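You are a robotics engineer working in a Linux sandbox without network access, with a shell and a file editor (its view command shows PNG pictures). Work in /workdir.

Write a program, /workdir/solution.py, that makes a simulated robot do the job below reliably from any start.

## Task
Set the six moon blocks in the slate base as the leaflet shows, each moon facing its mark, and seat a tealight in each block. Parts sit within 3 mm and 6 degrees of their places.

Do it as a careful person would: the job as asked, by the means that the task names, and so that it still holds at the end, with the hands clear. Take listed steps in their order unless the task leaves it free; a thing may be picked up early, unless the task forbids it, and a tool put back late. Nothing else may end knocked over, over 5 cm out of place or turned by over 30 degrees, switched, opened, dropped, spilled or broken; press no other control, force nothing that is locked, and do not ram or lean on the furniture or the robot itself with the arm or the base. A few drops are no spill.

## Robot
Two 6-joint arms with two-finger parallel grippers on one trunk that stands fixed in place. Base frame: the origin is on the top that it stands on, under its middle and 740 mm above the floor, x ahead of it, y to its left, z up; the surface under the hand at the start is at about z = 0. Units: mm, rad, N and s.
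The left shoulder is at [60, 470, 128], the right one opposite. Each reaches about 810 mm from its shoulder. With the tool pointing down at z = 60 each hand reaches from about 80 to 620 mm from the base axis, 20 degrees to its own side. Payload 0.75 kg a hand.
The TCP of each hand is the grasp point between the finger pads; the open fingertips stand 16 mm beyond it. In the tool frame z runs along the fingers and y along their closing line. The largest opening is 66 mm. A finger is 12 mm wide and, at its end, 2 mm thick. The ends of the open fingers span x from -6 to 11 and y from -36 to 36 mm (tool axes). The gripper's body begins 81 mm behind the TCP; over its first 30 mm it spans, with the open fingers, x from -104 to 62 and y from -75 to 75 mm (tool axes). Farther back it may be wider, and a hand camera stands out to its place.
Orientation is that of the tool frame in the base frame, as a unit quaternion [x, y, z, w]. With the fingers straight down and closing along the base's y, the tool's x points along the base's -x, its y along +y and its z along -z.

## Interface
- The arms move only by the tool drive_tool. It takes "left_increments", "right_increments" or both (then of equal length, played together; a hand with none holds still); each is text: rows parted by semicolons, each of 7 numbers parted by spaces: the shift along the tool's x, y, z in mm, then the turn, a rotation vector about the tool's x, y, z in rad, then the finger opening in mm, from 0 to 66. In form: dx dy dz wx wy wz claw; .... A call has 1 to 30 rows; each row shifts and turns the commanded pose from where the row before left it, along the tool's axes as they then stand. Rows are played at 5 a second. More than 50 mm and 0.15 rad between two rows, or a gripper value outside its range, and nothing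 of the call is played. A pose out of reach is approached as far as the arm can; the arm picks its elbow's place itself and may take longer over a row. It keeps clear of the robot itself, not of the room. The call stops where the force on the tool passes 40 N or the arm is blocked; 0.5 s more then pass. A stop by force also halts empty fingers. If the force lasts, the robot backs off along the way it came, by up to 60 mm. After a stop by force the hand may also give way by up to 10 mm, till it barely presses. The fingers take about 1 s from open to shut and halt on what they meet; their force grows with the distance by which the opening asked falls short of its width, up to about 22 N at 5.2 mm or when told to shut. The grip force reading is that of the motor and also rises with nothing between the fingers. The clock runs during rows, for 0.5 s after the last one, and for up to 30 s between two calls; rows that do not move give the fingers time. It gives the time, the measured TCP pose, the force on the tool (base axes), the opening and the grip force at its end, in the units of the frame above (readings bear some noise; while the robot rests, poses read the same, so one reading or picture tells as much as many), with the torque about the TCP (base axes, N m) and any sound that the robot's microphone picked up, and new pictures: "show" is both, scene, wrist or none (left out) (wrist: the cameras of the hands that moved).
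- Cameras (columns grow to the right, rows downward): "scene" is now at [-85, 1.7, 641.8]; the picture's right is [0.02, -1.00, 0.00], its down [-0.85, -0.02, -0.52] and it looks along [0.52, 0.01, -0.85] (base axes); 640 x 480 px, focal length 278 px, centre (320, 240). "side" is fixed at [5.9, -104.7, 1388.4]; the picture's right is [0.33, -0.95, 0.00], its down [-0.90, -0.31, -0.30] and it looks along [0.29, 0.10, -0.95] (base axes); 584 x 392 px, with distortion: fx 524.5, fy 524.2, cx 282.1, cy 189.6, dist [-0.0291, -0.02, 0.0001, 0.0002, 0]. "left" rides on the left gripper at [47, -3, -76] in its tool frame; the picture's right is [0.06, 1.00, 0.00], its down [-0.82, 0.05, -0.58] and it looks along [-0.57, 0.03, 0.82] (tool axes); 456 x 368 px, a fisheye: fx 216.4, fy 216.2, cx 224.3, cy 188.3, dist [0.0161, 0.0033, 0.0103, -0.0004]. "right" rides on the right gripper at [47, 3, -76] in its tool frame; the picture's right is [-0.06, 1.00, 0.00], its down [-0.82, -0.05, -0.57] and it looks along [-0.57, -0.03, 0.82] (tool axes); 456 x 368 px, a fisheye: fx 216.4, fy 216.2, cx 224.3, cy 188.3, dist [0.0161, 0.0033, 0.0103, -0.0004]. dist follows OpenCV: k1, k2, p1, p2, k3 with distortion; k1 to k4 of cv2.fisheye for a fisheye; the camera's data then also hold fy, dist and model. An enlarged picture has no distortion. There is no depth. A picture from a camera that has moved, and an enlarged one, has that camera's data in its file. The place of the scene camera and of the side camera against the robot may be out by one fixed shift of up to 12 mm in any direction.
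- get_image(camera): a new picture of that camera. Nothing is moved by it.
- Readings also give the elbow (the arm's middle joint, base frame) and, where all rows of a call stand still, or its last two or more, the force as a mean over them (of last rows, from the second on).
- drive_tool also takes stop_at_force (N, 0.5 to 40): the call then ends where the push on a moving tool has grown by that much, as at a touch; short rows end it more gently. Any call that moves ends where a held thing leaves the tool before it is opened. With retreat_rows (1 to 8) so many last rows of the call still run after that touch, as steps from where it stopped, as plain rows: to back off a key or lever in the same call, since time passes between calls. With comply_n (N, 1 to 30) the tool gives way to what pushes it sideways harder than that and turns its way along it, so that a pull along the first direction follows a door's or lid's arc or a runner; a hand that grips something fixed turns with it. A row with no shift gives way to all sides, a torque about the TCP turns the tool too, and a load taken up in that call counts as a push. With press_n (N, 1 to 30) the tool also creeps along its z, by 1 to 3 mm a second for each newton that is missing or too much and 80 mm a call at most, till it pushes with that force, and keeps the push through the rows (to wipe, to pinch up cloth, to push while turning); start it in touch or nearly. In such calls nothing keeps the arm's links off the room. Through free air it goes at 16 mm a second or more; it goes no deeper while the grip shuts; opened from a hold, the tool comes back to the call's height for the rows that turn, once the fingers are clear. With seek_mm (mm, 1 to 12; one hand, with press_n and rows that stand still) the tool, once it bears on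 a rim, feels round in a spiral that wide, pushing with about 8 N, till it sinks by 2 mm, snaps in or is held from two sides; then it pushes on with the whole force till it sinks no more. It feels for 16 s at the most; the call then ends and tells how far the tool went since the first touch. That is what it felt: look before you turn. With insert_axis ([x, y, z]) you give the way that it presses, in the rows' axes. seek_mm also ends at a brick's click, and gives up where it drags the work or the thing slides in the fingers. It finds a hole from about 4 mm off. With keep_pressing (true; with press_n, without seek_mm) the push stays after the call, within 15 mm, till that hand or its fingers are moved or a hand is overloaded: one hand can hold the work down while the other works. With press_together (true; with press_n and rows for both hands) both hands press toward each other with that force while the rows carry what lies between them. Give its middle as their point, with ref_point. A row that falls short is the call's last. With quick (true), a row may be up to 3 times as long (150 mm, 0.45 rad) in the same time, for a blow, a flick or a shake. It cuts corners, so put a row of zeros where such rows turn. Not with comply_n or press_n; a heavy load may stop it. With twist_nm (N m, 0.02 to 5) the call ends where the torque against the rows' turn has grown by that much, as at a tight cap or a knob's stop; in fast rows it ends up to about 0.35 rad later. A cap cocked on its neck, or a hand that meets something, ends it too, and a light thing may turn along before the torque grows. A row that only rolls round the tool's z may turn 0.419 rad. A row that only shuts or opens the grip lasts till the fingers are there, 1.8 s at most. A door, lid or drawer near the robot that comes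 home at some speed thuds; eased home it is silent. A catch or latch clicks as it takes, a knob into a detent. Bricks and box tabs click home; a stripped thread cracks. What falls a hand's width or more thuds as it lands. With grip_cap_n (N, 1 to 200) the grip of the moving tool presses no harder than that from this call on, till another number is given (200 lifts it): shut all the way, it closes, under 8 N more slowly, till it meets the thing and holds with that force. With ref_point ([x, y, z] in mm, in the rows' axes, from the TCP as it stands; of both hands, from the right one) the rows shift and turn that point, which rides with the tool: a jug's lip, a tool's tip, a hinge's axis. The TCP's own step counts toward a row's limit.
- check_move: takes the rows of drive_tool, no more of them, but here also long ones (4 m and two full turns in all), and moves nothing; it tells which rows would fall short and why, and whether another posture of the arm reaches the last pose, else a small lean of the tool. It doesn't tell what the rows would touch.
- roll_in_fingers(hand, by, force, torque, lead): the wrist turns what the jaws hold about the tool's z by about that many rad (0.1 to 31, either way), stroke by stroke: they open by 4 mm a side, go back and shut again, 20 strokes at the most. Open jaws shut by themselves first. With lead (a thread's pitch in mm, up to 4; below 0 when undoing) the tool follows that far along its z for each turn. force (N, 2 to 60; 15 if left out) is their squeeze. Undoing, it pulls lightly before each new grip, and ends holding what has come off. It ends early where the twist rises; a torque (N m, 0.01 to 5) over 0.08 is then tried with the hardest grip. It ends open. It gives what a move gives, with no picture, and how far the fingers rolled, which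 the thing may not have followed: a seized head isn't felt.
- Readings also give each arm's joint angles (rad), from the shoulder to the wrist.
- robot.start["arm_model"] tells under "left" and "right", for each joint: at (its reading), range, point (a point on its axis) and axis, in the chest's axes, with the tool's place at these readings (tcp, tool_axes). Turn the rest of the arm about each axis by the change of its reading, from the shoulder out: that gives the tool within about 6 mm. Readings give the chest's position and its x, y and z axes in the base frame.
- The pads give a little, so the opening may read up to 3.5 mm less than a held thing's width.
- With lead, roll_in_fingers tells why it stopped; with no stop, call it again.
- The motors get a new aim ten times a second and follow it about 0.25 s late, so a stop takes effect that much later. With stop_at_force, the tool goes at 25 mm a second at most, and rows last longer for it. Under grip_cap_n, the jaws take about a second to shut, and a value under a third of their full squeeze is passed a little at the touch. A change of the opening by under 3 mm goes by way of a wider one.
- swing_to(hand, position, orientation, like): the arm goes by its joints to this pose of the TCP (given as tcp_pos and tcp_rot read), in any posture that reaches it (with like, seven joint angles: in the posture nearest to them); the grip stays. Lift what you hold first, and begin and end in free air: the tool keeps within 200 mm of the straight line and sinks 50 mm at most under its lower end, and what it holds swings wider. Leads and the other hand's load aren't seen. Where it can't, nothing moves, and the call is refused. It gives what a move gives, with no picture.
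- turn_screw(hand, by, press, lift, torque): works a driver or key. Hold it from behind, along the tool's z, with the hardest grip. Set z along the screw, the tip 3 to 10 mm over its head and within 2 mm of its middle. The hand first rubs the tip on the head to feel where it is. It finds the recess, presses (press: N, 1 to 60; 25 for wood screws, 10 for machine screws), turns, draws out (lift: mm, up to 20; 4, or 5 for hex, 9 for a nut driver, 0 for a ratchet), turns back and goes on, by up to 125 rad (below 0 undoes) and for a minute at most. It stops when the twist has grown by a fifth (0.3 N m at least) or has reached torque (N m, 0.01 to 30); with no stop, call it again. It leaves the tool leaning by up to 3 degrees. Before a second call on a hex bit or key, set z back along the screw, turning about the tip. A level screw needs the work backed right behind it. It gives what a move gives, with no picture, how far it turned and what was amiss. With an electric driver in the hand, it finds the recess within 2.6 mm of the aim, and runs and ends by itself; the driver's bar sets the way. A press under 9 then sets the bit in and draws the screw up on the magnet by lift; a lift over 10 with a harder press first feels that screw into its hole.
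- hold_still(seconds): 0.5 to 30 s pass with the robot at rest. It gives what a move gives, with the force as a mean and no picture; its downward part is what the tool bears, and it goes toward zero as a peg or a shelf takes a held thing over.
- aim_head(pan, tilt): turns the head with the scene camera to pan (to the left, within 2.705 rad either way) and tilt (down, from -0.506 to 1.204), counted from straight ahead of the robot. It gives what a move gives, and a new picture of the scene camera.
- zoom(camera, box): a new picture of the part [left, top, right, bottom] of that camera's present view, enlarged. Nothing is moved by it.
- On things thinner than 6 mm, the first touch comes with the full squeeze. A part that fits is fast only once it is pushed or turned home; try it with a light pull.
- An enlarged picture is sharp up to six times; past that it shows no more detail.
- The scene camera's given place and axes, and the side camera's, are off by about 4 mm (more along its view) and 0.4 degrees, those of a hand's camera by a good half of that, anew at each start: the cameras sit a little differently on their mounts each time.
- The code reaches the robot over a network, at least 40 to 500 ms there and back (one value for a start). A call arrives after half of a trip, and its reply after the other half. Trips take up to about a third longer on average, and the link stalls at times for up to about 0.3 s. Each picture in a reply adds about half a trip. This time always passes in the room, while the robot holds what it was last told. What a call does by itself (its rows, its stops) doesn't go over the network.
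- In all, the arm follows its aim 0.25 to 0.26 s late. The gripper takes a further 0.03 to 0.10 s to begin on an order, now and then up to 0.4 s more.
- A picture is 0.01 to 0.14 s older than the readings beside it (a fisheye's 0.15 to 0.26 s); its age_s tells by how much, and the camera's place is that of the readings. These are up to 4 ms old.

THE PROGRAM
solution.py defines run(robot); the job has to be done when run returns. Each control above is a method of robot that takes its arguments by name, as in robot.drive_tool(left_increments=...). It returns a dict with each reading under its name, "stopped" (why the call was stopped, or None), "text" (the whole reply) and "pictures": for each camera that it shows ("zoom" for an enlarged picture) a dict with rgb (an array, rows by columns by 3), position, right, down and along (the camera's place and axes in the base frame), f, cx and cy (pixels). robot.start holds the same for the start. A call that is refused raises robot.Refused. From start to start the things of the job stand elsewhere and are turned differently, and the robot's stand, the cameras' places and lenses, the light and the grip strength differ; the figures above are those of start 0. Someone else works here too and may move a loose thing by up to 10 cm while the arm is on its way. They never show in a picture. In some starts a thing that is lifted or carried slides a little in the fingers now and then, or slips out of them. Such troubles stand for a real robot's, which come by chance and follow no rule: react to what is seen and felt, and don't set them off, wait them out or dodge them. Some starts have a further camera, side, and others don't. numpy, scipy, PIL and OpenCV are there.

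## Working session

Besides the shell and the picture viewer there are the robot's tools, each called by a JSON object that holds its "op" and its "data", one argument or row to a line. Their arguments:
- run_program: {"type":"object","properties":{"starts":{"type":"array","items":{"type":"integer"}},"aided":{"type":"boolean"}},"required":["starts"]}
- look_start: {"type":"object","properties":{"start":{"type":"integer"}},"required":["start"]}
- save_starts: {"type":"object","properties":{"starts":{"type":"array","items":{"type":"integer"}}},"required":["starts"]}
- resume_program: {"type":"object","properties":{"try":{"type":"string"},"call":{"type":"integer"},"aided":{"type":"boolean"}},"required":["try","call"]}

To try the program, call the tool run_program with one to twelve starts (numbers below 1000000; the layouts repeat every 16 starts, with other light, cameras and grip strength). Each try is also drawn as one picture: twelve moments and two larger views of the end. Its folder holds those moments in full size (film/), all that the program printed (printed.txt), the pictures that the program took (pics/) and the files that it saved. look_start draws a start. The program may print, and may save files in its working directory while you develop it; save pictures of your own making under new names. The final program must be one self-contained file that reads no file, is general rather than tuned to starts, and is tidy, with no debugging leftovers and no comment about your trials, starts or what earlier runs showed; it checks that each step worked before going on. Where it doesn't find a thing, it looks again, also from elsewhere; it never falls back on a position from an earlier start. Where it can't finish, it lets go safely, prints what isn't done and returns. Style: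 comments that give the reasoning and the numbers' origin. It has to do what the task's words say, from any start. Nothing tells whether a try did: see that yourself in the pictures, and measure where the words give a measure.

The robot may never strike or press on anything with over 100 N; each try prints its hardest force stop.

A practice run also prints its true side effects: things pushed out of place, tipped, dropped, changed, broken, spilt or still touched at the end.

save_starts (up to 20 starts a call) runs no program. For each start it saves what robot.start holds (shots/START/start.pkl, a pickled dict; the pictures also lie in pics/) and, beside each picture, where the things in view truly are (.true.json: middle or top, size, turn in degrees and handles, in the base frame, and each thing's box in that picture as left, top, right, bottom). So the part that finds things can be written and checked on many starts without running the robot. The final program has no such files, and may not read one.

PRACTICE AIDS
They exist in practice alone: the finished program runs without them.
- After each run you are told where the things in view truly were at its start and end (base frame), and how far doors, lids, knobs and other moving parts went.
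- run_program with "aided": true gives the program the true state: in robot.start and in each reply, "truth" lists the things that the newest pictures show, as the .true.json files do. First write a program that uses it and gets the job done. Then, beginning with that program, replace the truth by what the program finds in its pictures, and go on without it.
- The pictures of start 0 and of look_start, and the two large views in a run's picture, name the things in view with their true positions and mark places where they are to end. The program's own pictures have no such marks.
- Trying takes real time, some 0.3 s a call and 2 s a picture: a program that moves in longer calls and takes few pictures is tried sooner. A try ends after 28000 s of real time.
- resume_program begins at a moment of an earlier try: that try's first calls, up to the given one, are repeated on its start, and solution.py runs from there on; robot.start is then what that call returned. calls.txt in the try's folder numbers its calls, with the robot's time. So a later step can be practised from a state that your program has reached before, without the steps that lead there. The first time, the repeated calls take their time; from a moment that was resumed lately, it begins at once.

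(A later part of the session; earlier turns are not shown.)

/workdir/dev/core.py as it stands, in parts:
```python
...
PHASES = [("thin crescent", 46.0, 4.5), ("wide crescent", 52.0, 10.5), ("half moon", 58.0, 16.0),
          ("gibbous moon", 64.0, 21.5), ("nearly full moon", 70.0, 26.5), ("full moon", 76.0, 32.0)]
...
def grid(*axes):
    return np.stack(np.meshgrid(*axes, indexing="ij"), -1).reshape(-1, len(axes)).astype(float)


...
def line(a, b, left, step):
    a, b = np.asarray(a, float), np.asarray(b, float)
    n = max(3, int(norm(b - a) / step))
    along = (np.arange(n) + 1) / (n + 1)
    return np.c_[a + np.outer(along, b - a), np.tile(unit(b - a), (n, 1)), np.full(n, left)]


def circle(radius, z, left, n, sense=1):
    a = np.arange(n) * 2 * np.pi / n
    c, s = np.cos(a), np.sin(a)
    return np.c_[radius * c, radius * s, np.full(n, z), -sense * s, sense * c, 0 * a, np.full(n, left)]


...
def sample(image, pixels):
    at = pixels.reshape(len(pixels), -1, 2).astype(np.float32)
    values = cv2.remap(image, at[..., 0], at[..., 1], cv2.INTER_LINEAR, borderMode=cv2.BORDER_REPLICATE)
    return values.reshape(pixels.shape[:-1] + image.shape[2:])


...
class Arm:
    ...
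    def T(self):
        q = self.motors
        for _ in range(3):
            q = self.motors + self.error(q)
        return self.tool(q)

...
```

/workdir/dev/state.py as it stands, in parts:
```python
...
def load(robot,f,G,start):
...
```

View /tmp/m.png

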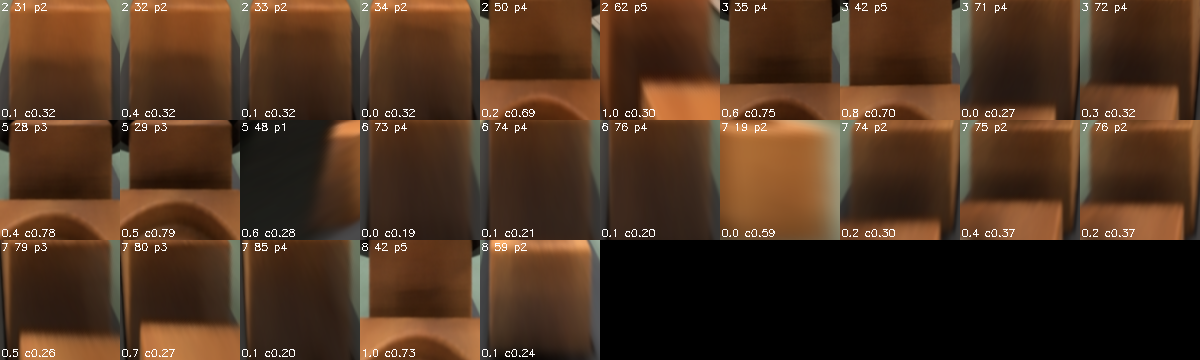

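```bash
cd /workdir; cat > /tmp/a.py <<'E'
import sys,pickle; sys.path.insert(0,'/workdir/dev')
from core import *
rows=pickle.load(open('/tmp/moon.pkl','rb')); F=[]
for r in rows:
    lit=PHASES[r['phase']][2]; w=min(lit,9)
    rise,part=grid(np.linspace(-.55,.55,9),[.35,.5,.65]).T
    rim=16*np.sqrt(1-rise**2)
    patch=np.c_[rim-part*w*np.sqrt(1-rise**2),rise*16]; plain=np.c_[rim+4.5,rise*16]
    f=lambda P: sample(r['im'],np.c_[(P[:,0]+30)*2,(30-P[:,1])*2][None])[0]
    wood=f(plain); best=[]
    for a in (-1.5,0,1.5):
        m=f(patch+[a,0]); sh=lambda c:c[:,1]/(c[:,0]+c[:,2]+.02)
        best.append((1-np.median(m[:,1]/wood[:,1]),1-np.median(sh(m)/sh(wood)),np.median(sh(m))))
    b=np.array(best); F.append([r['moon'],lit*r['px'],r['cos'],b[:,0].max(),b[:,1].max(),b[:,2].min(),r['phase']])
F=np.array(F,float)
im=np.full((500,1500,3),255,np.uint8)
for f in F:
    c=(0,0,255) if f[0] else (255,0,0); rad=2 if f[1]>5 else 5
    cv2.circle(im,(int(150+f[3]*400),int(380-f[4]*700)),rad,c,1)
    cv2.circle(im,(int(520+f[2]*400),int(380-f[4]*700)),rad,c,1)
    cv2.circle(im,(int(1020+f[2]*400),int(490-(f[5]-.1)*1100)),rad,c,1)
for v in (0,.1,.2,.3): cv2.line(im,(0,int(380-v*700)),(1000,int(380-v*700)),(200,200,200))
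for v in (0,.2,.4,.6): cv2.line(im,(int(150+v*400),0),(int(150+v*400),500),(200,200,200))
cv2.imwrite('/tmp/m.png',im)
for m in (1,0): print(m,np.percentile(F[F[:,0]==m][:,3:6],[0,2,10,50,90,98,100],axis=0).T.round(2))
E
python3 /tmp/a.py
```

```text
1 [[0.22 0.25 0.39 0.59 0.65 0.67 0.68]
 [0.04 0.06 0.15 0.32 0.37 0.38 0.4 ]
 [0.25 0.26 0.26 0.29 0.35 0.38 0.39]]
0 [[-0.13 -0.08 -0.05  0.07  0.16  0.26  0.32]
 [-0.03 -0.02 -0.02  0.02  0.04  0.05  0.06]
 [ 0.34  0.38  0.39  0.41  0.43  0.43  0.44]]
```

View /tmp/m.png

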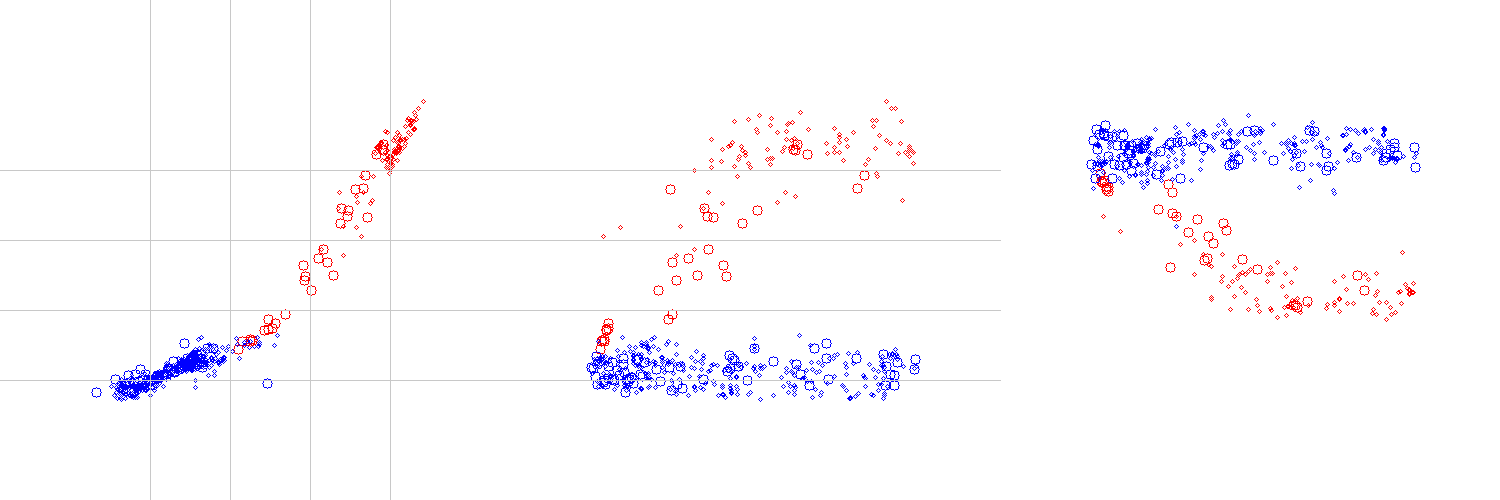

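```bash
cd /workdir; cat > dev/slides.py <<'E'
import sys,pickle,numpy as np,re
np.set_printoptions(precision=1,suppress=True,linewidth=200)
for run in sys.argv[1:]:
    Ls=pickle.load(open(f'/workdir/runs/{run}/looks.pkl','rb'))
    for l in Ls:
        x=l['x'][6:12]*np.repeat([1,57.3],3)
        if l['held'] and (np.abs(x[:3]).max()>1.3 or np.abs(x[3:]).max()>2): print(run,'L%d'%l['n'],'shape',l['held'],x)
E
python3 dev/slides.py 014_start{2,3,5,6,7,8}; grep -B3 -A4 WIDE runs/014_start6/notes.txt | cut -c1-200; grep -h -B1 -A4 "entered off [3-9]" runs/014_start2/notes.txt | cut -c1-170 | head -30
```

```text
014_start2 L10 shape 3 [ 1.  -0.7 19.8  1.7  0.9  0.9]
014_start2 L19 shape 4 [ 0.6  0.1  5.2 -0.1  0.2 -0.2]
014_start2 L25 shape 4 [-0.1 -0.  -0.5  0.   4.5 -0.1]
014_start2 L27 shape 4 [-0.6 -0.  -1.4  0.  -4.9  0.4]
014_start2 L56 shape 8 [ 0.1 -0.   4.4 -0.2 -0.6 -0.1]
014_start2 L84 shape 2 [ 0.  -0.2  6.7 -0.   0.  -0. ]
014_start3 L41 shape 8 [ 1.2  0.1  3.5  0.3 -0.9  0.1]
014_start3 L54 shape 2 [ 0.  -0.1 -2.3 -0.  -0.   0. ]
014_start3 L55 shape 2 [-0.   0.1  2.3  0.   0.  -0. ]
014_start3 L58 shape 2 [-0.   0.1 -2.2  0.  -0.   0. ]
014_start3 L59 shape 2 [-0.1 -0.1 -2.2  0.   0.  -0. ]
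014_start3 L62 shape 2 [ 0.   0.   2.3  0.  -0.   0. ]
014_start3 L66 shape 2 [ 0.   0.1 -1.8 -0.  -0.  -0. ]
014_start3 L67 shape 2 [-0.   0.2  1.9  0.   0.   0. ]
014_start5 L56 shape 2 [ 0.   0.  -1.5 -0.  -0.  -0. ]
014_start5 L57 shape 2 [ 0.  -0.2  1.9 -0.  -0.  -0. ]
014_start6 L49 shape 2 [ 0.1 -0.1 -2.3  0.  -0.  -0. ]
014_start6 L50 shape 2 [-0.   0.2  1.8  0.   0.   0. ]
014_start6 L61 shape 2 [ 0.  -0.2 -1.8 -0.  -0.   0. ]
014_start6 L62 shape 2 [ 0.   0.1  2.  -0.   0.  -0. ]
014_start6 L69 shape 2 [-0.4 -0.3 -0.3  0.6 -3.9  0.1]
014_start6 L70 shape 2 [ 0.   0.4  1.5 -0.   0.  -0. ]
014_start7 L62 shape 2 [ 0.  -0.  -2.2 -0.  -0.  -0. ]
014_start7 L63 shape 2 [ 0. -0.  2. -0.  0.  0.]
014_start8 L12 shape 3 [ 0.4 -0.2  3.6  0.2 -1.  -0. ]
014_start8 L48 shape 2 [ 0.   0.1 -2.5  0.  -0.  -0. ]
014_start8 L49 shape 2 [-0.   0.1  2.4 -0.   0.   0. ]
014_start8 L73 shape 2 [ 0.1  0.1  4.4  0.  -0.   0. ]
  L67 t526.0 l at [330.  42. 104.] dT [ 0.1  0.3 -0.2 -0.1 -0.1 -0.1] sup 416/459 tgt 0.94 [ 0.  -0.  -0.1] held 0.61 [ 0.  -0.1 -0.2  0.  -0.   0. ] tru-tcp [ -3.  -9. -16.]
     line_up off 1.98 [-0.09  1.43 13.99] [ 0.5  -0.07 -0.03] sag [2.0, -3.0, -10.0, -5.0, 7.0, -6.0] F [1.4, -1.2, 2.1]
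  L68 t529.6 l at [328.  37. 109.] dT [ 0.  -0.3 -0.   0.   0.1  0.1] sup 424/465 tgt 1.00 [ 0.1 -0.  -0.1] held 0.58 [ 0. -0. -0.  0. -0.  0.] tru-tcp [ -2. -10. -16.]
  L69 t529.6 l WIDE at [328.  37. 109.] dT [ 0.  -0.3 -0.   0.   0.1  0.1] sup 429/468 tgt 0.95 [ 0.1 -0.  -0.1] held 0.72 [-0.4 -0.3 -0.3  0.6 -3.9  0.1] tru-tcp [ -2. -10. -16.]
     line_up off 1.37 [-2.23 -1.77 18.49] [ 3.6   0.63 -0.12] sag [4.0, -5.0, 0.0, 2.0, -1.0, -3.0] F [0.0, -1.9, 3.2]
  L70 t534.1 l at [331.  40.  91.] dT [-0.2  0.1  0.1 -0.1  0.  -0.1] sup 387/428 tgt 0.81 [-0.2  0.2  0.1] held 0.88 [ 0.   0.4  1.5 -0.   0.  -0. ] tru-tcp [ -2.  -9. -16.]
     entered off -1.01 [ 0.22  0.31 -1.01] [3.58 0.63 0.02] sag [4.0, -5.0, 0.0, 2.0, -1.0, -3.0] F [0.4, -1.1, 2.2]
   closeup tealight [331.  39.  73.] sup 1.0 [-0.64 -0.53] 0.0
  L25 t193.5 r at [ 390. -140.   54.] dT [-0.1 -0.  -0.1 -0.1  0.2  0.1] sup 252/254 tgt 1.00 [-0.  0.  0.] held 1.00 [-0.1 -0.  -0.5  0.   4.5 -0.1] tru-tcp [  1.   4. -
     entered off 5.14 [0.72 1.36 5.14] [ 4.35 -0.67  0.09] sag [2.0, -3.0, -0.0, 2.0, -4.0, -2.0] F [-3.3, -5.1, 12.9]
  L26 t195.9 r at [ 390. -140.   54.] dT [-0.1  0.   0.1 -0.1  0.  -0.1] sup 250/253 tgt 1.00 [ 0.  0. -0.] held 0.99 [ 0.   0.  -0.   0.   0.1 -0. ] tru-tcp [  1.   3. -
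     entered off 4.59 [0.88 0.9  4.59] [ 4.47 -0.71  0.06] sag [2.0, -3.0, -0.0, 2.0, -4.0, -2.0] F [-1.6, -3.0, 11.6]
  L27 t211.3 r at [ 391. -139.   48.] dT [ 0.3 -0.1 -0.3  0.2 -0.2  0.1] sup 263/267 tgt 1.00 [0.  0.3 0. ] held 0.98 [-0.6 -0.  -1.4  0.  -4.9  0.4] tru-tcp [  1.   3. -
     entered off 0.04 [ 0.52 -0.36  0.04] [-0.33  0.61  0.  ] sag [2.0, -3.0, -0.0, 2.0, -4.0, -2.0] F [3.2, 4.5, 3.6]
   closeup wide crescent block [ 390. -139.   34.] sup 0.99 [ 0.6  -0.45] -0.1
-- call 105 t 220.9 missing []
--
  L43 t308.4 l at [418.  -9.  69.] dT [-0.1 -0.1 -0.1  0.  -0.  -0. ] sup 238/259 tgt 1.00 [-0.  0. -0.] held 0.94 [-0.   0.  -0.   0.  -0.1 -0. ] tru-tcp [ -3.  -8. -22.
     entered off 6.64 [ 0.58 -0.94  6.64] [-0.18  0.04 -0.02] sag [3.0, -6.0, -7.0, 1.0, -3.0, -1.0] F [2.1, -0.4, 12.2]
  L44 t311.1 l at [418.  -9.  69.] dT [ 0.1 -0.  -0.   0.1  0.1  0.1] sup 241/259 tgt 1.00 [ 0.  0. -0.] held 0.95 [-0.  -0.  -0.  -0.  -0.3 -0. ] tru-tcp [ -3.  -8. -22.
     entered off 6.68 [ 0.45 -1.11  6.68] [-0.34  0.37  0.15] sag [3.0, -6.0, -7.0, 1.0, -3.0, -1.0] F [3.7, -1.9, 10.5]
  L45 t317.9 l at [417.  -7.  62.] dT [-0.1  0.   0.  -0.1 -0.1  0. ] sup 221/240 tgt 1.00 [-0.   0.1 -0. ] held 0.91 [-0.  -0.  -0.1  0.  -0.4 -0. ] tru-tcp [ -3.  -8. -
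     entered off -0.09 [-0.65  0.77 -0.09] [-0.22  0.11  0.06] sag [3.0, -6.0, -7.0, 1.0, -3.0, -1.0] F [-3.1, 3.2, -0.4]
   closeup gibbous moon block [416. -14.  40.] sup 1.0 [-0.57  0.74] 0.1
-- call 160 t 328.3 missing []
--
  L52 t362.8 r at [427.  41.  70.] dT [-0.1 -0.2 -0.2  0.1  0.   0.1] sup 166/178 tgt -1.00 [0. 0. 0.] held 0.94 [ 0.   0.  -0.  -0.   0.   0.1] tru-tcp [  1.   6. -27.]
     entered off 3.92 [0.07 1.21 3.92] [ 0.37  0.12 -0.27] sag [-6.0, -14.0, 0.0, 2.0, -2.0, -8.0] F [-0.3, -0.1, 1.4]
  L53 t365.1 r at [427.  41.  69.] dT [ 0.5 -0.1  0.3 -0.1  0.  -0. ] sup 165/180 tgt -1.00 [0. 0. 0.] held 0.94 [-0.   0.   0.  -0.1 -0.   0.1] tru-tcp [  1.   6. -27.]
     entered off 1.67 [-0.62  0.99  1.67] [ 0.25  0.36 -0.24] sag [-6.0, -14.0, 0.0, 2.0, -2.0, -8.0] F [-4.6, -4.9, -0.4]
   closeup nearly full moon block [429.  48.  43.] sup 1.0 [-0.61 -0.26] 0.0
-- call 185 t 376.1 missing []
--
  L71 t491.8 l at [444. 113.  82.] dT [ 0.2 -0.1 -0.   0.1  0.  -0. ] sup 210/222 tgt 1.00 [ 0.  0. -0.] held 0.99 [ 0.  0.  0.  0. -0.  0.] tru-tcp [ -0.  -4. -30.]
     entered off 6.38 [1.45 0.36 6.38] [-0.12  0.06 -0.26] sag [0.0, 2.0, -11.0, 4.0, 4.0, -2.0] F [-2.3, 2.0, 8.8]
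  L72 t494.2 l at [444. 113.  82.] dT [-0.1  0.2  0.   0.   0.   0. ] sup 213/227 tgt 0.95 [ 0. -0.  0.] held 0.99 [ 0. -0. -0.  0. -0. -0.] tru-tcp [ -1.  -4. -30.]
     entered off 6.14 [1.2  0.21 6.14] [-0.2   0.09 -0.24] sag [0.0, 2.0, -11.0, 4.0, 4.0, -2.0] F [-4.7, 4.0, 5.8]
  L73 t498.0 l at [444. 114.  75.] dT [ 0.1  0.1 -0.2 -0.1  0.1  0. ] sup 207/221 tgt 0.95 [ 0.  0. -0.] held 0.99 [ 0.   0.  -0.  -0.1 -0.1  0. ] tru-tcp [ -1.  -4. -30.
```

```bash
cd /workdir; ls; ls src dev; wc -l src/*; cat src/p0_head.py src/p1_geom.py
```

```text
dev
pics
runs
shots
solution.py
src
start0
dev:
__pycache__
an1.py
an10.py
an2.py
an3.py
an4.py
an5.py
an6.py
an7.py
an8.py
an9.py
brief.py
build.py
core.py
ed.py
kin0.py
mont.py
notes.py
rec.py
show.py
slides.py
state.py
t_collect.py
t_moon.py
t_plan.py
t_survey.py
v0.py
x_fric.py
x_full.py
x_one.py
x_survey.py

src:
p0_head.py
p1_geom.py
p2_vision.py
p3_table.py
p4_arm.py
p5_hand.py
p6_plan.py
p7_job.py
   48 src/p0_head.py
  254 src/p1_geom.py
  229 src/p2_vision.py
  287 src/p3_table.py
  153 src/p4_arm.py
  292 src/p5_hand.py
   99 src/p6_plan.py
  184 src/p7_job.py
 1546 total
"""Set six moon blocks in the slate base and seat a tealight in each.

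The parts have about 1 mm of play in their places, while the arms' readings are out by up
to a centimetre and several degrees. So everything is measured with the cameras, by fitting
the parts' known outlines to the pictures:

* the scene camera maps the table and checks every step afterwards;
* a hand's camera tells where that hand truly is in this map, and how it holds its part.

One arm works at a time while the other is parked. A part that no arm can take straight to
its place, or a block whose moon has not been seen yet, is first set down on a free spot.
Units are mm and rad. Poses are 4x4 matrices; most functions also take stacks of them.
"""
import collections
import contextlib
import itertools

import cv2
import numpy as np
from scipy.optimize import linear_sum_assignment
from scipy.spatial import ConvexHull
from scipy.spatial.transform import Rotation

# The parts, as measured in enlarged pictures. A part's frame stands under its middle, z up.
# The base's x runs along the pockets; its marks, and a block's moon, are on the -y side.
BASE_SIZE = (400.0, 90.0, 16.0)
POCKETS = [((k - 2.5) * 64.0, 7.0) for k in range(6)]
POCKET_SIDE, POCKET_DEPTH = 54.0, 8.0
MARK_Y, MARK_RADIUS = -32.5, 10.0
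BLOCK_SIDE, BLOCK_BEVEL = 52.0, 1.0
RECESS_RADIUS, RECESS_DEPTH = 20.1, 8.0
MOON_RADIUS, MOON_RISE = 16.0, 4.0          # the moon's middle is 4 mm above half height
TEALIGHT_RADIUS, TEALIGHT_HEIGHT = 19.0, 18.0
WAX_RADIUS, WAX_HEIGHT = 18.4, 17.0
LEAFLET_SIZE, LEAFLET_LEAN = (420.0, 297.0), np.radians(28)
# The leaflet's order: the fuller the moon, the taller its block. Name, height, lit width.
PHASES = [("thin crescent", 46.0, 4.5), ("wide crescent", 52.0, 10.5), ("half moon", 58.0, 16.0),
          ("gibbous moon", 64.0, 21.5), ("nearly full moon", 70.0, 26.5), ("full moon", 76.0, 32.0)]


class Trouble(Exception):
    """A step did not work out; the job goes on from a fresh look at the table."""


class GivingUp(Exception):
    """Nothing is left to try."""


# ---------------------------------------------------------------- poses

def pose(R=np.eye(3), t=(0.0, 0.0, 0.0)):
    R, t = np.asarray(R, float), np.asarray(t, float)
    T = np.zeros(np.broadcast_shapes(R.shape[:-2], t.shape[:-1]) + (4, 4))
    T[..., :3, :3], T[..., :3, 3], T[..., 3, 3] = R, t, 1.0
    return T


def inv(T):
    R = np.swapaxes(T[..., :3, :3], -1, -2)
    return pose(R, -(R @ T[..., :3, 3:])[..., 0])


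def twist(v):
    """The pose of a shift v[:3] and a rotation vector v[3:]."""
    v = np.asarray(v, float)
    if v.ndim == 1:
        return pose(cv2.Rodrigues(v[3:])[0], v[:3])
    return pose(Rotation.from_rotvec(v[:, 3:]).as_matrix(), v[:, :3])


def untwist(T):
    return np.concatenate([T[..., :3, 3], Rotation.from_matrix(T[..., :3, :3]).as_rotvec()], -1)


def shift(x=0.0, y=0.0, z=0.0):
    return pose(t=np.stack(np.broadcast_arrays(x, y, z), -1))


def turn(axis, angle):
    """The turn by an angle about axis 0, 1 or 2."""
    angle = np.asarray(angle, float)
    T = np.tile(np.eye(4), angle.shape + (1, 1))
    i, j = (axis + 1) % 3, (axis + 2) % 3
    T[..., i, i] = T[..., j, j] = np.cos(angle)
    T[..., j, i], T[..., i, j] = np.sin(angle), -np.sin(angle)
    return T


def flat(x, y, yaw, z=0.0):
    return shift(x, y, z) @ turn(2, yaw)


def slid(T, v):
    """T moved over the table by v[:2] and turned by v[2] about the vertical through it."""
    v = np.asarray(v, float)
    return flat(T[0, 3] + v[..., 0], T[1, 3] + v[..., 1], v[..., 2]) @ shift(-T[0, 3], -T[1, 3]) @ T


def apply(T, points):
    return np.asarray(points, float) @ np.swapaxes(T[..., :3, :3], -1, -2) + (
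        T[..., None, :3, 3] if T.ndim > 2 else T[:3, 3])


def yaw_of(T):
    return np.arctan2(T[..., 1, 0], T[..., 0, 0])


def lean_of(T):
    return np.arccos(np.clip(T[..., 2, 2], -1, 1))


def wrapped(angle):
    return (angle + np.pi) % (2 * np.pi) - np.pi


def norm(v):
    return np.linalg.norm(v, axis=-1)


def unit(v):
    return v / np.maximum(norm(v), 1e-9)[..., None]


def grid(*axes):
    return np.stack(np.meshgrid(*axes, indexing="ij"), -1).reshape(-1, len(axes)).astype(float)


# ---------------------------------------------------------------- shapes
# An outline is a table of edge samples: point (3), direction (3) and what the picture shows
# to the left of that direction, as against the right. These three also name the colours.
BRIGHT, DARK, WOOD = range(3)


def line(a, b, left, step):
    a, b = np.asarray(a, float), np.asarray(b, float)
    n = max(3, int(norm(b - a) / step))
    along = (np.arange(n) + 1) / (n + 1)
    return np.c_[a + np.outer(along, b - a), np.tile(unit(b - a), (n, 1)), np.full(n, left)]


def circle(radius, z, left, n, sense=1):
    a = np.arange(n) * 2 * np.pi / n
    c, s = np.cos(a), np.sin(a)
    return np.c_[radius * c, radius * s, np.full(n, z), -sense * s, sense * c, 0 * a, np.full(n, left)]


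class Solid:
    """A convex body, given by its corners."""

    def __init__(self, corners):
        self.corners = np.asarray(corners, float)
        self.planes = np.unique(ConvexHull(self.corners).equations.round(6), axis=0)

    def hull_points(self):
        """The corners, and the points halfway between any two."""
        return np.unique((self.corners[:, None] + self.corners).reshape(-1, 3) / 2, axis=0)

    def hides(self, eye, points, grown):
        """Which points lie in or behind the body, grown by so much, as seen from the eye."""
        start = self.planes[:, :3] @ eye + self.planes[:, 3] - grown
        rate = (points - eye) @ self.planes[:, :3].T
        crossing = -start / np.where(np.abs(rate) < 1e-9, 1e-9, rate)
        enter = np.where(rate < 0, crossing, 0.0).max(1)
        leave = np.where(rate >= 0, crossing, 1.0).min(1)
        return np.maximum(enter, 0.0) < np.minimum(leave, 1.0)


class Box(Solid):
    bevel = 0.0

    def __init__(self, x, y, z):
        self.half, self.middle, self.height = np.array([x, y, z]) / 2, np.array([0, 0, z / 2]), z
        super().__init__(self.middle + self.half * grid([-1, 1], [-1, 1], [-1, 1]))

    def distance(self, points):
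        out = np.abs(points - self.middle) - self.half
        return norm(np.maximum(out, 0)) + np.minimum(out.max(-1), 0)

    def faces_seen(self, eye):
        """The normals of the faces turned to the eye."""
        return [n for n in np.r_[np.eye(3), -np.eye(3)] if n @ (eye - self.middle) > abs(n @ self.half)]

    def outline(self, eye, up, step):
        """The silhouette, and the creases beside the face that the light falls on."""
        seen, parts = self.faces_seen(eye), [np.zeros((0, 7))]
        core = self.half - self.bevel
        for n, m in itertools.product(seen, np.r_[np.eye(3), -np.eye(3)]):
            if n @ m:
                continue
            along, middle = np.cross(n, m), self.middle + core * (n + m)
            if not any(m @ other > 0 for other in seen):
                left, out = self.colour, unit(np.cross(along, eye - middle))
            elif (n - m) @ up > 0.5:
                left, out = BRIGHT, unit(n + m)
            else:
                continue
            middle = middle + self.bevel * out
            parts.append(line(middle - core * along, middle + core * along, left, step))
        return np.vstack(parts)

    def skin(self, eye):
        """Points on the faces in view, where the picture should show the part's colour."""
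        inner = grid(*[[-0.6, 0.0, 0.6]] * 3)
        return np.vstack([self.middle + self.half * (inner[inner @ n == 0] + n) for n in self.faces_seen(eye)])


class BlockShape(Box):
    colour, bevel, step, width = WOOD, BLOCK_BEVEL, 4.0, BLOCK_SIDE

    def __init__(self, phase):
        self.phase = phase
        self.name = PHASES[phase][0] + " block"
        super().__init__(BLOCK_SIDE, BLOCK_SIDE, PHASES[phase][1])

    def outline(self, eye, up, step):
        edges = super().outline(eye, up, step)
        if eye[2] < self.height + 0.2 * norm(eye):
            return edges
        return np.vstack([edges, circle(RECESS_RADIUS, self.height, BRIGHT, int(120 / step), -1)])


class BaseShape(Box):
    colour, step, name, width = DARK, 6.0, "slate base", BASE_SIZE[1]

    def __init__(self):
        super().__init__(*BASE_SIZE)

    def outline(self, eye, up, step):
        rim = np.array([[-1, -1], [-1, 1], [1, 1], [1, -1], [-1, -1]]) * POCKET_SIDE / 2
        return np.vstack([super().outline(eye, up, step)] + [
            line([*(a + pocket), self.height], [*(b + pocket), self.height], BRIGHT, step)
            for pocket in POCKETS for a, b in zip(rim, rim[1:])])

    def skin(self, eye):
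        return grid(np.linspace(-194, 194, 7), [-40, -10, 15, 40], [self.height])


class TealightShape(Solid):
    colour, step, name, height = BRIGHT, 3.0, "tealight", TEALIGHT_HEIGHT
    width = 2 * TEALIGHT_RADIUS
    middle = np.array([0, 0, TEALIGHT_HEIGHT / 2])

    def __init__(self):
        super().__init__(np.vstack([circle(TEALIGHT_RADIUS, z, 0, 12)[:, :3] for z in (0, self.height)]))

    def distance(self, points):
        out = np.stack([norm(points[..., :2]) - TEALIGHT_RADIUS,
                        np.abs(points[..., 2] - self.height / 2) - self.height / 2], -1)
        return norm(np.maximum(out, 0)) + np.minimum(out.max(-1), 0)

    def outline(self, eye, up, step):
        """The wax's edge only, as the cup mirrors its surroundings. The near rim hides some."""
        edges = circle(WAX_RADIUS, WAX_HEIGHT, BRIGHT, int(120 / step))
        edges[edges[:, :2] @ eye[:2] > WAX_RADIUS ** 2, 2] = self.height
        return edges if eye[2] > self.height else edges[:0]

    def skin(self, eye):
        return np.vstack([circle(r, WAX_HEIGHT, 0, 8)[:, :3] for r in (6, 14)])


class LeafletShape(Solid):
    """The leaning board and the stand behind it; its frame is at the board's foot."""
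    colour, step, name = BRIGHT, 12.0, "leaflet"

    def __init__(self):
        self.slope = np.array([0, np.sin(LEAFLET_LEAN), np.cos(LEAFLET_LEAN)])
        self.side, self.top = np.array([LEAFLET_SIZE[0] / 2, 0, 0]), LEAFLET_SIZE[1] * self.slope
        self.height, self.middle = self.top[2], self.top / 2
        super().__init__([s * self.side + p for s in (-1, 1)
                          for p in (np.zeros(3), self.top, self.top + [0, 50, 0], [0, 190, 0])])

    def distance(self, points):
        return (points @ self.planes[:, :3].T + self.planes[:, 3]).max(-1)

    def outline(self, eye, up, step):
        frame = [-self.side, self.side, self.side + self.top, self.top - self.side, -self.side]
        return np.vstack([line(a, b, BRIGHT, step) for a, b in zip(frame, frame[1:])])

    def skin(self, eye):
        return grid(np.linspace(-0.9, 0.9, 7), [0.04, 0.2, 0.5]) @ [self.side, self.top]


class FingerShape(Solid):
    """A finger in the tool's frame. Its edges' slopes are from the hand camera's pictures."""
    step = 2.0

    def __init__(self, side, opening):
        self.side = side
        corners = np.array([[5, 0, 16], [-5, 0, 16], [5, 1.8, 16], [-5, 1.8, 16], [10.8, 17, -14],
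                            [-15, 2.9, -14], [10.8, 2.9, -14], [20, 45, -45], [-15, 45, -45],
                            [20, 45, -81], [-25, 45, -81], [20, 5, -81], [-25, 5, -81]], float)
        super().__init__((corners + [0, opening / 2, 0]) * [1, side, 1])

    def outline(self, eye, up, step):
        pairs = [(4, 2), (0, 1), (1, 5)]
        return np.vstack([line(*self.corners[list(pair[::self.side])], DARK, step) for pair in pairs])


BLOCKS, TEALIGHT = [BlockShape(k) for k in range(6)], TealightShape()
BASE, LEAFLET = BaseShape(), LeafletShape()
```

```bash
cd /workdir; cat src/p2_vision.py
```

```text
# ---------------------------------------------------------------- fitting shapes to pictures
# A "scene" is a list of (shape, pose in the camera's frame); its members hide each other.

class View:
    """An undistorted picture. Colours are judged against the mat's, which cancels the light."""

    def __init__(self, picture, mat=None):
        axes = np.c_[picture["right"], picture["down"], picture["along"]]
        self.given = pose(Rotation.from_matrix(axes).as_matrix(), picture["position"])
        self.f, self.centre = picture["f"], np.array([picture["cx"], picture["cy"]]) - 0.5
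        self.size = np.array(picture["rgb"].shape[1::-1])
        rgb = cv2.GaussianBlur(picture["rgb"].astype(np.float32), (0, 0), 0.8)
        if mat is None:
            table = apply(inv(self.given), grid(range(100, 450, 15), range(-400, 400, 15), [0]))
            seen = sample(rgb, self.pixels(table[self.shows(table)]))
            mat = np.median(seen[seen[:, 1] > 0.7 * np.percentile(seen[:, 1], 80)], axis=0)
        self.mat, self.rgb = mat, rgb / mat
        grey = self.rgb.mean(2)
        self.channels = np.dstack([grey, -grey, self.rgb[..., 0] - self.rgb[..., 1]])
        # Against the mat, wood is 1.8 times as red as green, wax 1.7 and paper 1.5 times as
        # bright, slate half as bright. The ramps lie between these and the mat's own 1.
        green = self.rgb[..., 1]
        wood = np.clip((self.rgb[..., 0] / (green + 0.05) - 1.2) / 0.2, 0, 1)
        self.colours = np.dstack([np.clip((green - 1.2) / 0.2, 0, 1) * (1 - wood),
                                  np.clip((0.8 - green) / 0.15, 0, 1) * (1 - wood), wood])
        self.slopes = {}

    def pixels(self, points):
        return points[..., :2] / np.maximum(points[..., 2:], 1.0) * self.f + self.centre

    def shows(self, points):
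        at = self.pixels(points)
        return (points[..., 2] > 10) & (at > 3).all(-1) & (at < self.size - 4).all(-1)

    def onto_plane(self, camera, pixels, z):
        """Where the rays through these pixels meet the level z."""
        rays = np.c_[(pixels - self.centre) / self.f, np.ones(len(pixels))] @ camera[:3, :3].T
        return camera[:3, 3] + rays * ((z - camera[2, 3]) / np.minimum(rays[:, 2], -1e-3))[:, None]

    def across(self, points, directions):
        """The samples' pixels, and unit vectors that point to their right-hand side."""
        at = self.pixels(points)
        along = unit(self.pixels(points + 0.1 * directions) - at)
        return at, np.stack([-along[..., 1], along[..., 0]], -1)

    def match(self, poses, edges, blur):
        """How well an outline lies on the picture's edges in each of many poses, -1 to 1."""
        if blur not in self.slopes:
            down, right = np.gradient(cv2.GaussianBlur(self.channels, (0, 0), blur), axis=(0, 1))
            self.slopes[blur] = np.pad(np.stack([right, down], -1)[1:-1, 1:-1] * blur / 0.06,
                                       ((1, 1), (1, 1), (0, 0), (0, 0)))
        at, right = self.across(apply(poses, edges[:, :3]), edges[:, 3:6] @ poses[:, :3, :3].transpose(0, 2, 1))
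        u, v = np.moveaxis(np.clip(np.rint(at), 0, self.size - 1).astype(int), -1, 0)
        return np.tanh(-(self.slopes[blur][v, u, edges[:, 6].astype(int)] * right).sum(-1)).mean(1)

    def fill(self, poses, skin, colour):
        """The share of a skin's points that show the colour, in each of many poses."""
        at = np.clip(np.rint(self.pixels(apply(poses, skin))), 0, self.size - 1).astype(int)
        return self.colours[at[..., 1], at[..., 0], colour].mean(-1)

    def edges_near(self, T, edges, reach):
        """For each sample the likeliest edge within reach: pixel, normal and weight."""
        at, right = self.across(apply(T, edges[:, :3]), edges[:, 3:6] @ T[:3, :3].T)
        steps, rows = np.arange(-reach - 1, reach + 1.01, 0.5), np.arange(len(edges))
        profile = sum(sample(self.channels, (at + side * right[:, ::-1] * [1, -1])[:, None]
                             + steps[:, None] * right[:, None]) for side in (-1.2, 0, 1.2)) / 3
        profile = profile[rows, :, edges[:, 6].astype(int)]
        drop = profile[:, :-2] - profile[:, 2:]
        before, here, after, steps = drop[:, :-2], drop[:, 1:-1], drop[:, 2:], steps[2:-2]
        peaks = np.where((here >= before) & (here > after), here, 0)
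        best = np.argmax(np.sqrt(np.maximum(peaks, 0)) * np.exp(-0.5 * (steps / reach) ** 2), 1)
        a, b, c = before[rows, best], here[rows, best], after[rows, best]
        offset = steps[best] + np.clip(0.25 * (a - c) / np.minimum(a - 2 * b + c, -1e-9), -0.5, 0.5)
        # Grain makes slopes of about 0.01 a pixel, a real edge 0.05 or more.
        return at + right * offset[:, None], right, np.clip((peaks[rows, best] - 0.012) / 0.03, 0, 1)


def sample(image, pixels):
    at = pixels.reshape(len(pixels), -1, 2).astype(np.float32)
    values = cv2.remap(image, at[..., 0], at[..., 1], cv2.INTER_LINEAR, borderMode=cv2.BORDER_REPLICATE)
    return values.reshape(pixels.shape[:-1] + image.shape[2:])


def in_sight(view, scene, k, points):
    """Which of these points of the scene's k-th member the picture shows."""
    points = apply(scene[k][1], points)
    seen = view.shows(points)
    for j, (shape, T) in enumerate(scene):
        if j != k and seen.any():
            back = inv(T)
            seen[seen] = ~shape.hides(back[:3, 3], apply(back, points[seen]), 0.7)
    return seen


def outline_in(view, scene, k, up):
    """The visible edge samples of the k-th member, no denser than one in 4 pixels."""
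    shape, T = scene[k]
    eye = inv(T)[:3, 3]
    edges = shape.outline(eye, up @ T[:3, :3], max(shape.step, 4 * norm(eye) / view.f))
    return edges[in_sight(view, scene, k, edges[:, :3])] if len(edges) else edges


class Fit:
    """Adjusts unknowns until the outlines lie on the pictures' edges.

    scenes(x) gives, for each picture, (view, camera pose, [(shape, pose)], members to fit).
    The unknowns are expected about 0 within `spread`; the search begins at `start` and
    narrows through `reaches` (pixels). Afterwards `seen` and `found` count, for each picture
    and member, the samples in view and those that have an edge within 1.2 pixels.
    """

    def __init__(self, scenes, spread, reaches, start=None):
        self.scenes, spread = scenes, np.asarray(spread, float)
        self.x = np.zeros(len(spread)) if start is None else np.array(start, float)
        self.error = spread
        self.seen, self.found = {}, {}
        for reach in reaches:
            self.marks = self.find_edges(reach)
            if not self.marks:
                return
            strength = np.concatenate([mark[-1] for mark in self.marks.values()])
            miss = self.misses(self.x)
            slope = np.array([self.misses(self.x + 1e-4 * d) - miss for d in np.diag(spread)]).T / 1e-4
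            step = np.zeros(len(spread))
            for _ in range(4):
                # Samples far off their edge have found some other edge, and count little.
                weight = strength / (1 + ((miss + slope @ step) / max(0.7, reach / 3)) ** 2) ** 2
                normal = slope.T @ (slope * weight[:, None]) + np.eye(len(spread))
                step = -np.linalg.solve(normal, slope.T @ (weight * miss) + self.x / spread)
            self.x = self.x + step * spread
        self.error = spread * np.sqrt(np.diag(np.linalg.inv(normal)))
        good = iter((np.abs(self.misses(self.x)) < 1.2) & (strength > 0))
        for key, (edges, *_) in self.marks.items():
            self.seen[key], self.found[key] = len(edges), sum(itertools.islice(good, len(edges)))

    def find_edges(self, reach):
        marks = {}
        for n, (view, camera, members, wanted) in enumerate(self.scenes(self.x)):
            back = inv(camera)
            scene = [(shape, back @ T) for shape, T in members]
            for k in wanted:
                edges = outline_in(view, scene, k, camera[2, :3])
                if len(edges):
                    marks[n, k] = (edges, *view.edges_near(scene[k][1], edges, reach))
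        return marks

    def misses(self, x):
        scenes, out = self.scenes(x), []
        backs = [inv(camera) for _, camera, _, _ in scenes]
        for (n, k), (edges, at, right, _) in self.marks.items():
            view, _, members, _ = scenes[n]
            out.append(((view.pixels(apply(backs[n] @ members[k][1], edges[:, :3])) - at) * right).sum(1))
        return np.concatenate(out)

    def support(self, *members, unseen=None):
        """The share of these members' visible outlines that was found, or `unseen` if too little shows."""
        keys = [key for key in self.seen if key[1] in members]
        seen = sum(self.seen[key] for key in keys)
        return sum(self.found[key] for key in keys) / seen if seen >= 10 else unseen


def narrow(score, guesses, blurs, rng):
    """Random search: keeps the best guesses and draws new ones about them, ever sharper."""
    spread = guesses.std(0) * 1.5 * len(guesses) ** (-1 / guesses.shape[1])
    for blur in blurs:
        marks = score(guesses, blur)
        best = guesses[np.argsort(-marks)[:25]]
        guesses = np.vstack([best, np.repeat(best, 20, 0) + spread * rng.standard_normal((500, len(spread)))])
        spread = spread * 0.6
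    return best[0], marks.max()


def search(view, camera, shape, rest, spots, yaws, rng):
    """The best pose for a shape that rests so, from guesses of its middle and its turn."""
    back, middle = inv(camera), apply(rest, shape.middle)
    rest = shift(-middle[0], -middle[1]) @ rest
    guesses = np.c_[spots[:, :2], yaws]
    eye = inv(back @ flat(*np.median(guesses, 0)) @ rest)[:3, 3]
    edges, skin = shape.outline(eye, rest[2, :3], 2 * shape.step), shape.skin(eye)
    if not len(edges):
        return flat(*guesses[0]) @ rest, -1.0

    def score(guesses, blur):
        poses = back @ flat(*guesses.T) @ rest
        marks = view.fill(poses, skin, shape.colour)
        likely = np.argsort(-marks)[:1000]
        marks[likely] += 1 + 2 * view.match(poses[likely], edges, blur)
        return marks

    blur = max(1.0, round(0.6 * shape.step * view.f / norm(eye)))
    best, mark = narrow(score, guesses, (2 * blur, 1.5 * blur, blur, blur, max(1.0, blur / 2)), rng)
    return flat(*best) @ rest, mark


def moon_evidence(view, scene, k, up):
    """For each side of a block, from -y on round z: up to 1 if it shows the moon, to -1 if not."""
    (shape, T), evidence = scene[k], np.zeros(4)
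    edges = outline_in(view, scene, k, up)
    if len(edges) < 15:
        return evidence
    # A side that seems plain counts only if the block truly is where the map has it, to a millimetre.
    slack = max(1.5, view.f / norm(T[:3, 3]))
    at, _, strength = view.edges_near(T, edges, int(slack) + 2)
    if np.mean((norm(at - view.pixels(apply(T, edges[:, :3]))) < slack) & (strength > 0)) < 0.65:
        return evidence
    # The lit part lies between the disc's right rim and an ellipse; a margin is left out.
    lit = PHASES[shape.phase][2]
    rise, part = grid(np.linspace(-0.55, 0.55, 9), [0.35, 0.5, 0.65]).T
    patch = np.c_[(MOON_RADIUS - part * lit) * np.sqrt(1 - rise ** 2), rise * MOON_RADIUS]
    plain = np.c_[np.full(len(patch), MOON_RADIUS + 5), patch[:, 1]]
    spots = np.vstack([plain] + [patch + [aside, 0] for aside in (-1.5, 0, 1.5)])
    spots = np.insert(spots + [0, shape.height / 2 + MOON_RISE], 1, -BLOCK_SIDE / 2, 1)
    for side in range(4):
        face = turn(2, side * np.pi / 2)
        eye = inv(T @ face)[:3, 3] - spots[0]
        sharpness = lit * view.f * -eye[1] / norm(eye) ** 2       # the lit part's width in pixels
        points = apply(face, spots)
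        seen = in_sight(view, scene, k, points).reshape(4, -1).all(0)
        if -eye[1] < 0.17 * norm(eye) or sharpness < 2.5 or seen.mean() < 0.5:
            continue
        wood, *moon = sample(view.rgb, view.pixels(apply(T, points))).reshape(4, -1, 3)[:, seen]
        if np.median(wood[:, 0] / (wood[:, 1] + 0.05)) > 1.3:
            # The moon has 0.55 less green than the wood beside it; blur takes some of that away.
            darkness = 1 - min(np.median(colours[:, 1] / wood[:, 1]) for colours in moon)
            share = darkness / (0.55 * np.tanh(sharpness / 3.2))
            evidence[side] = np.clip((share - 0.45) / 0.3, -1, 1) * min(sharpness / 5, 1)
    return evidence
```

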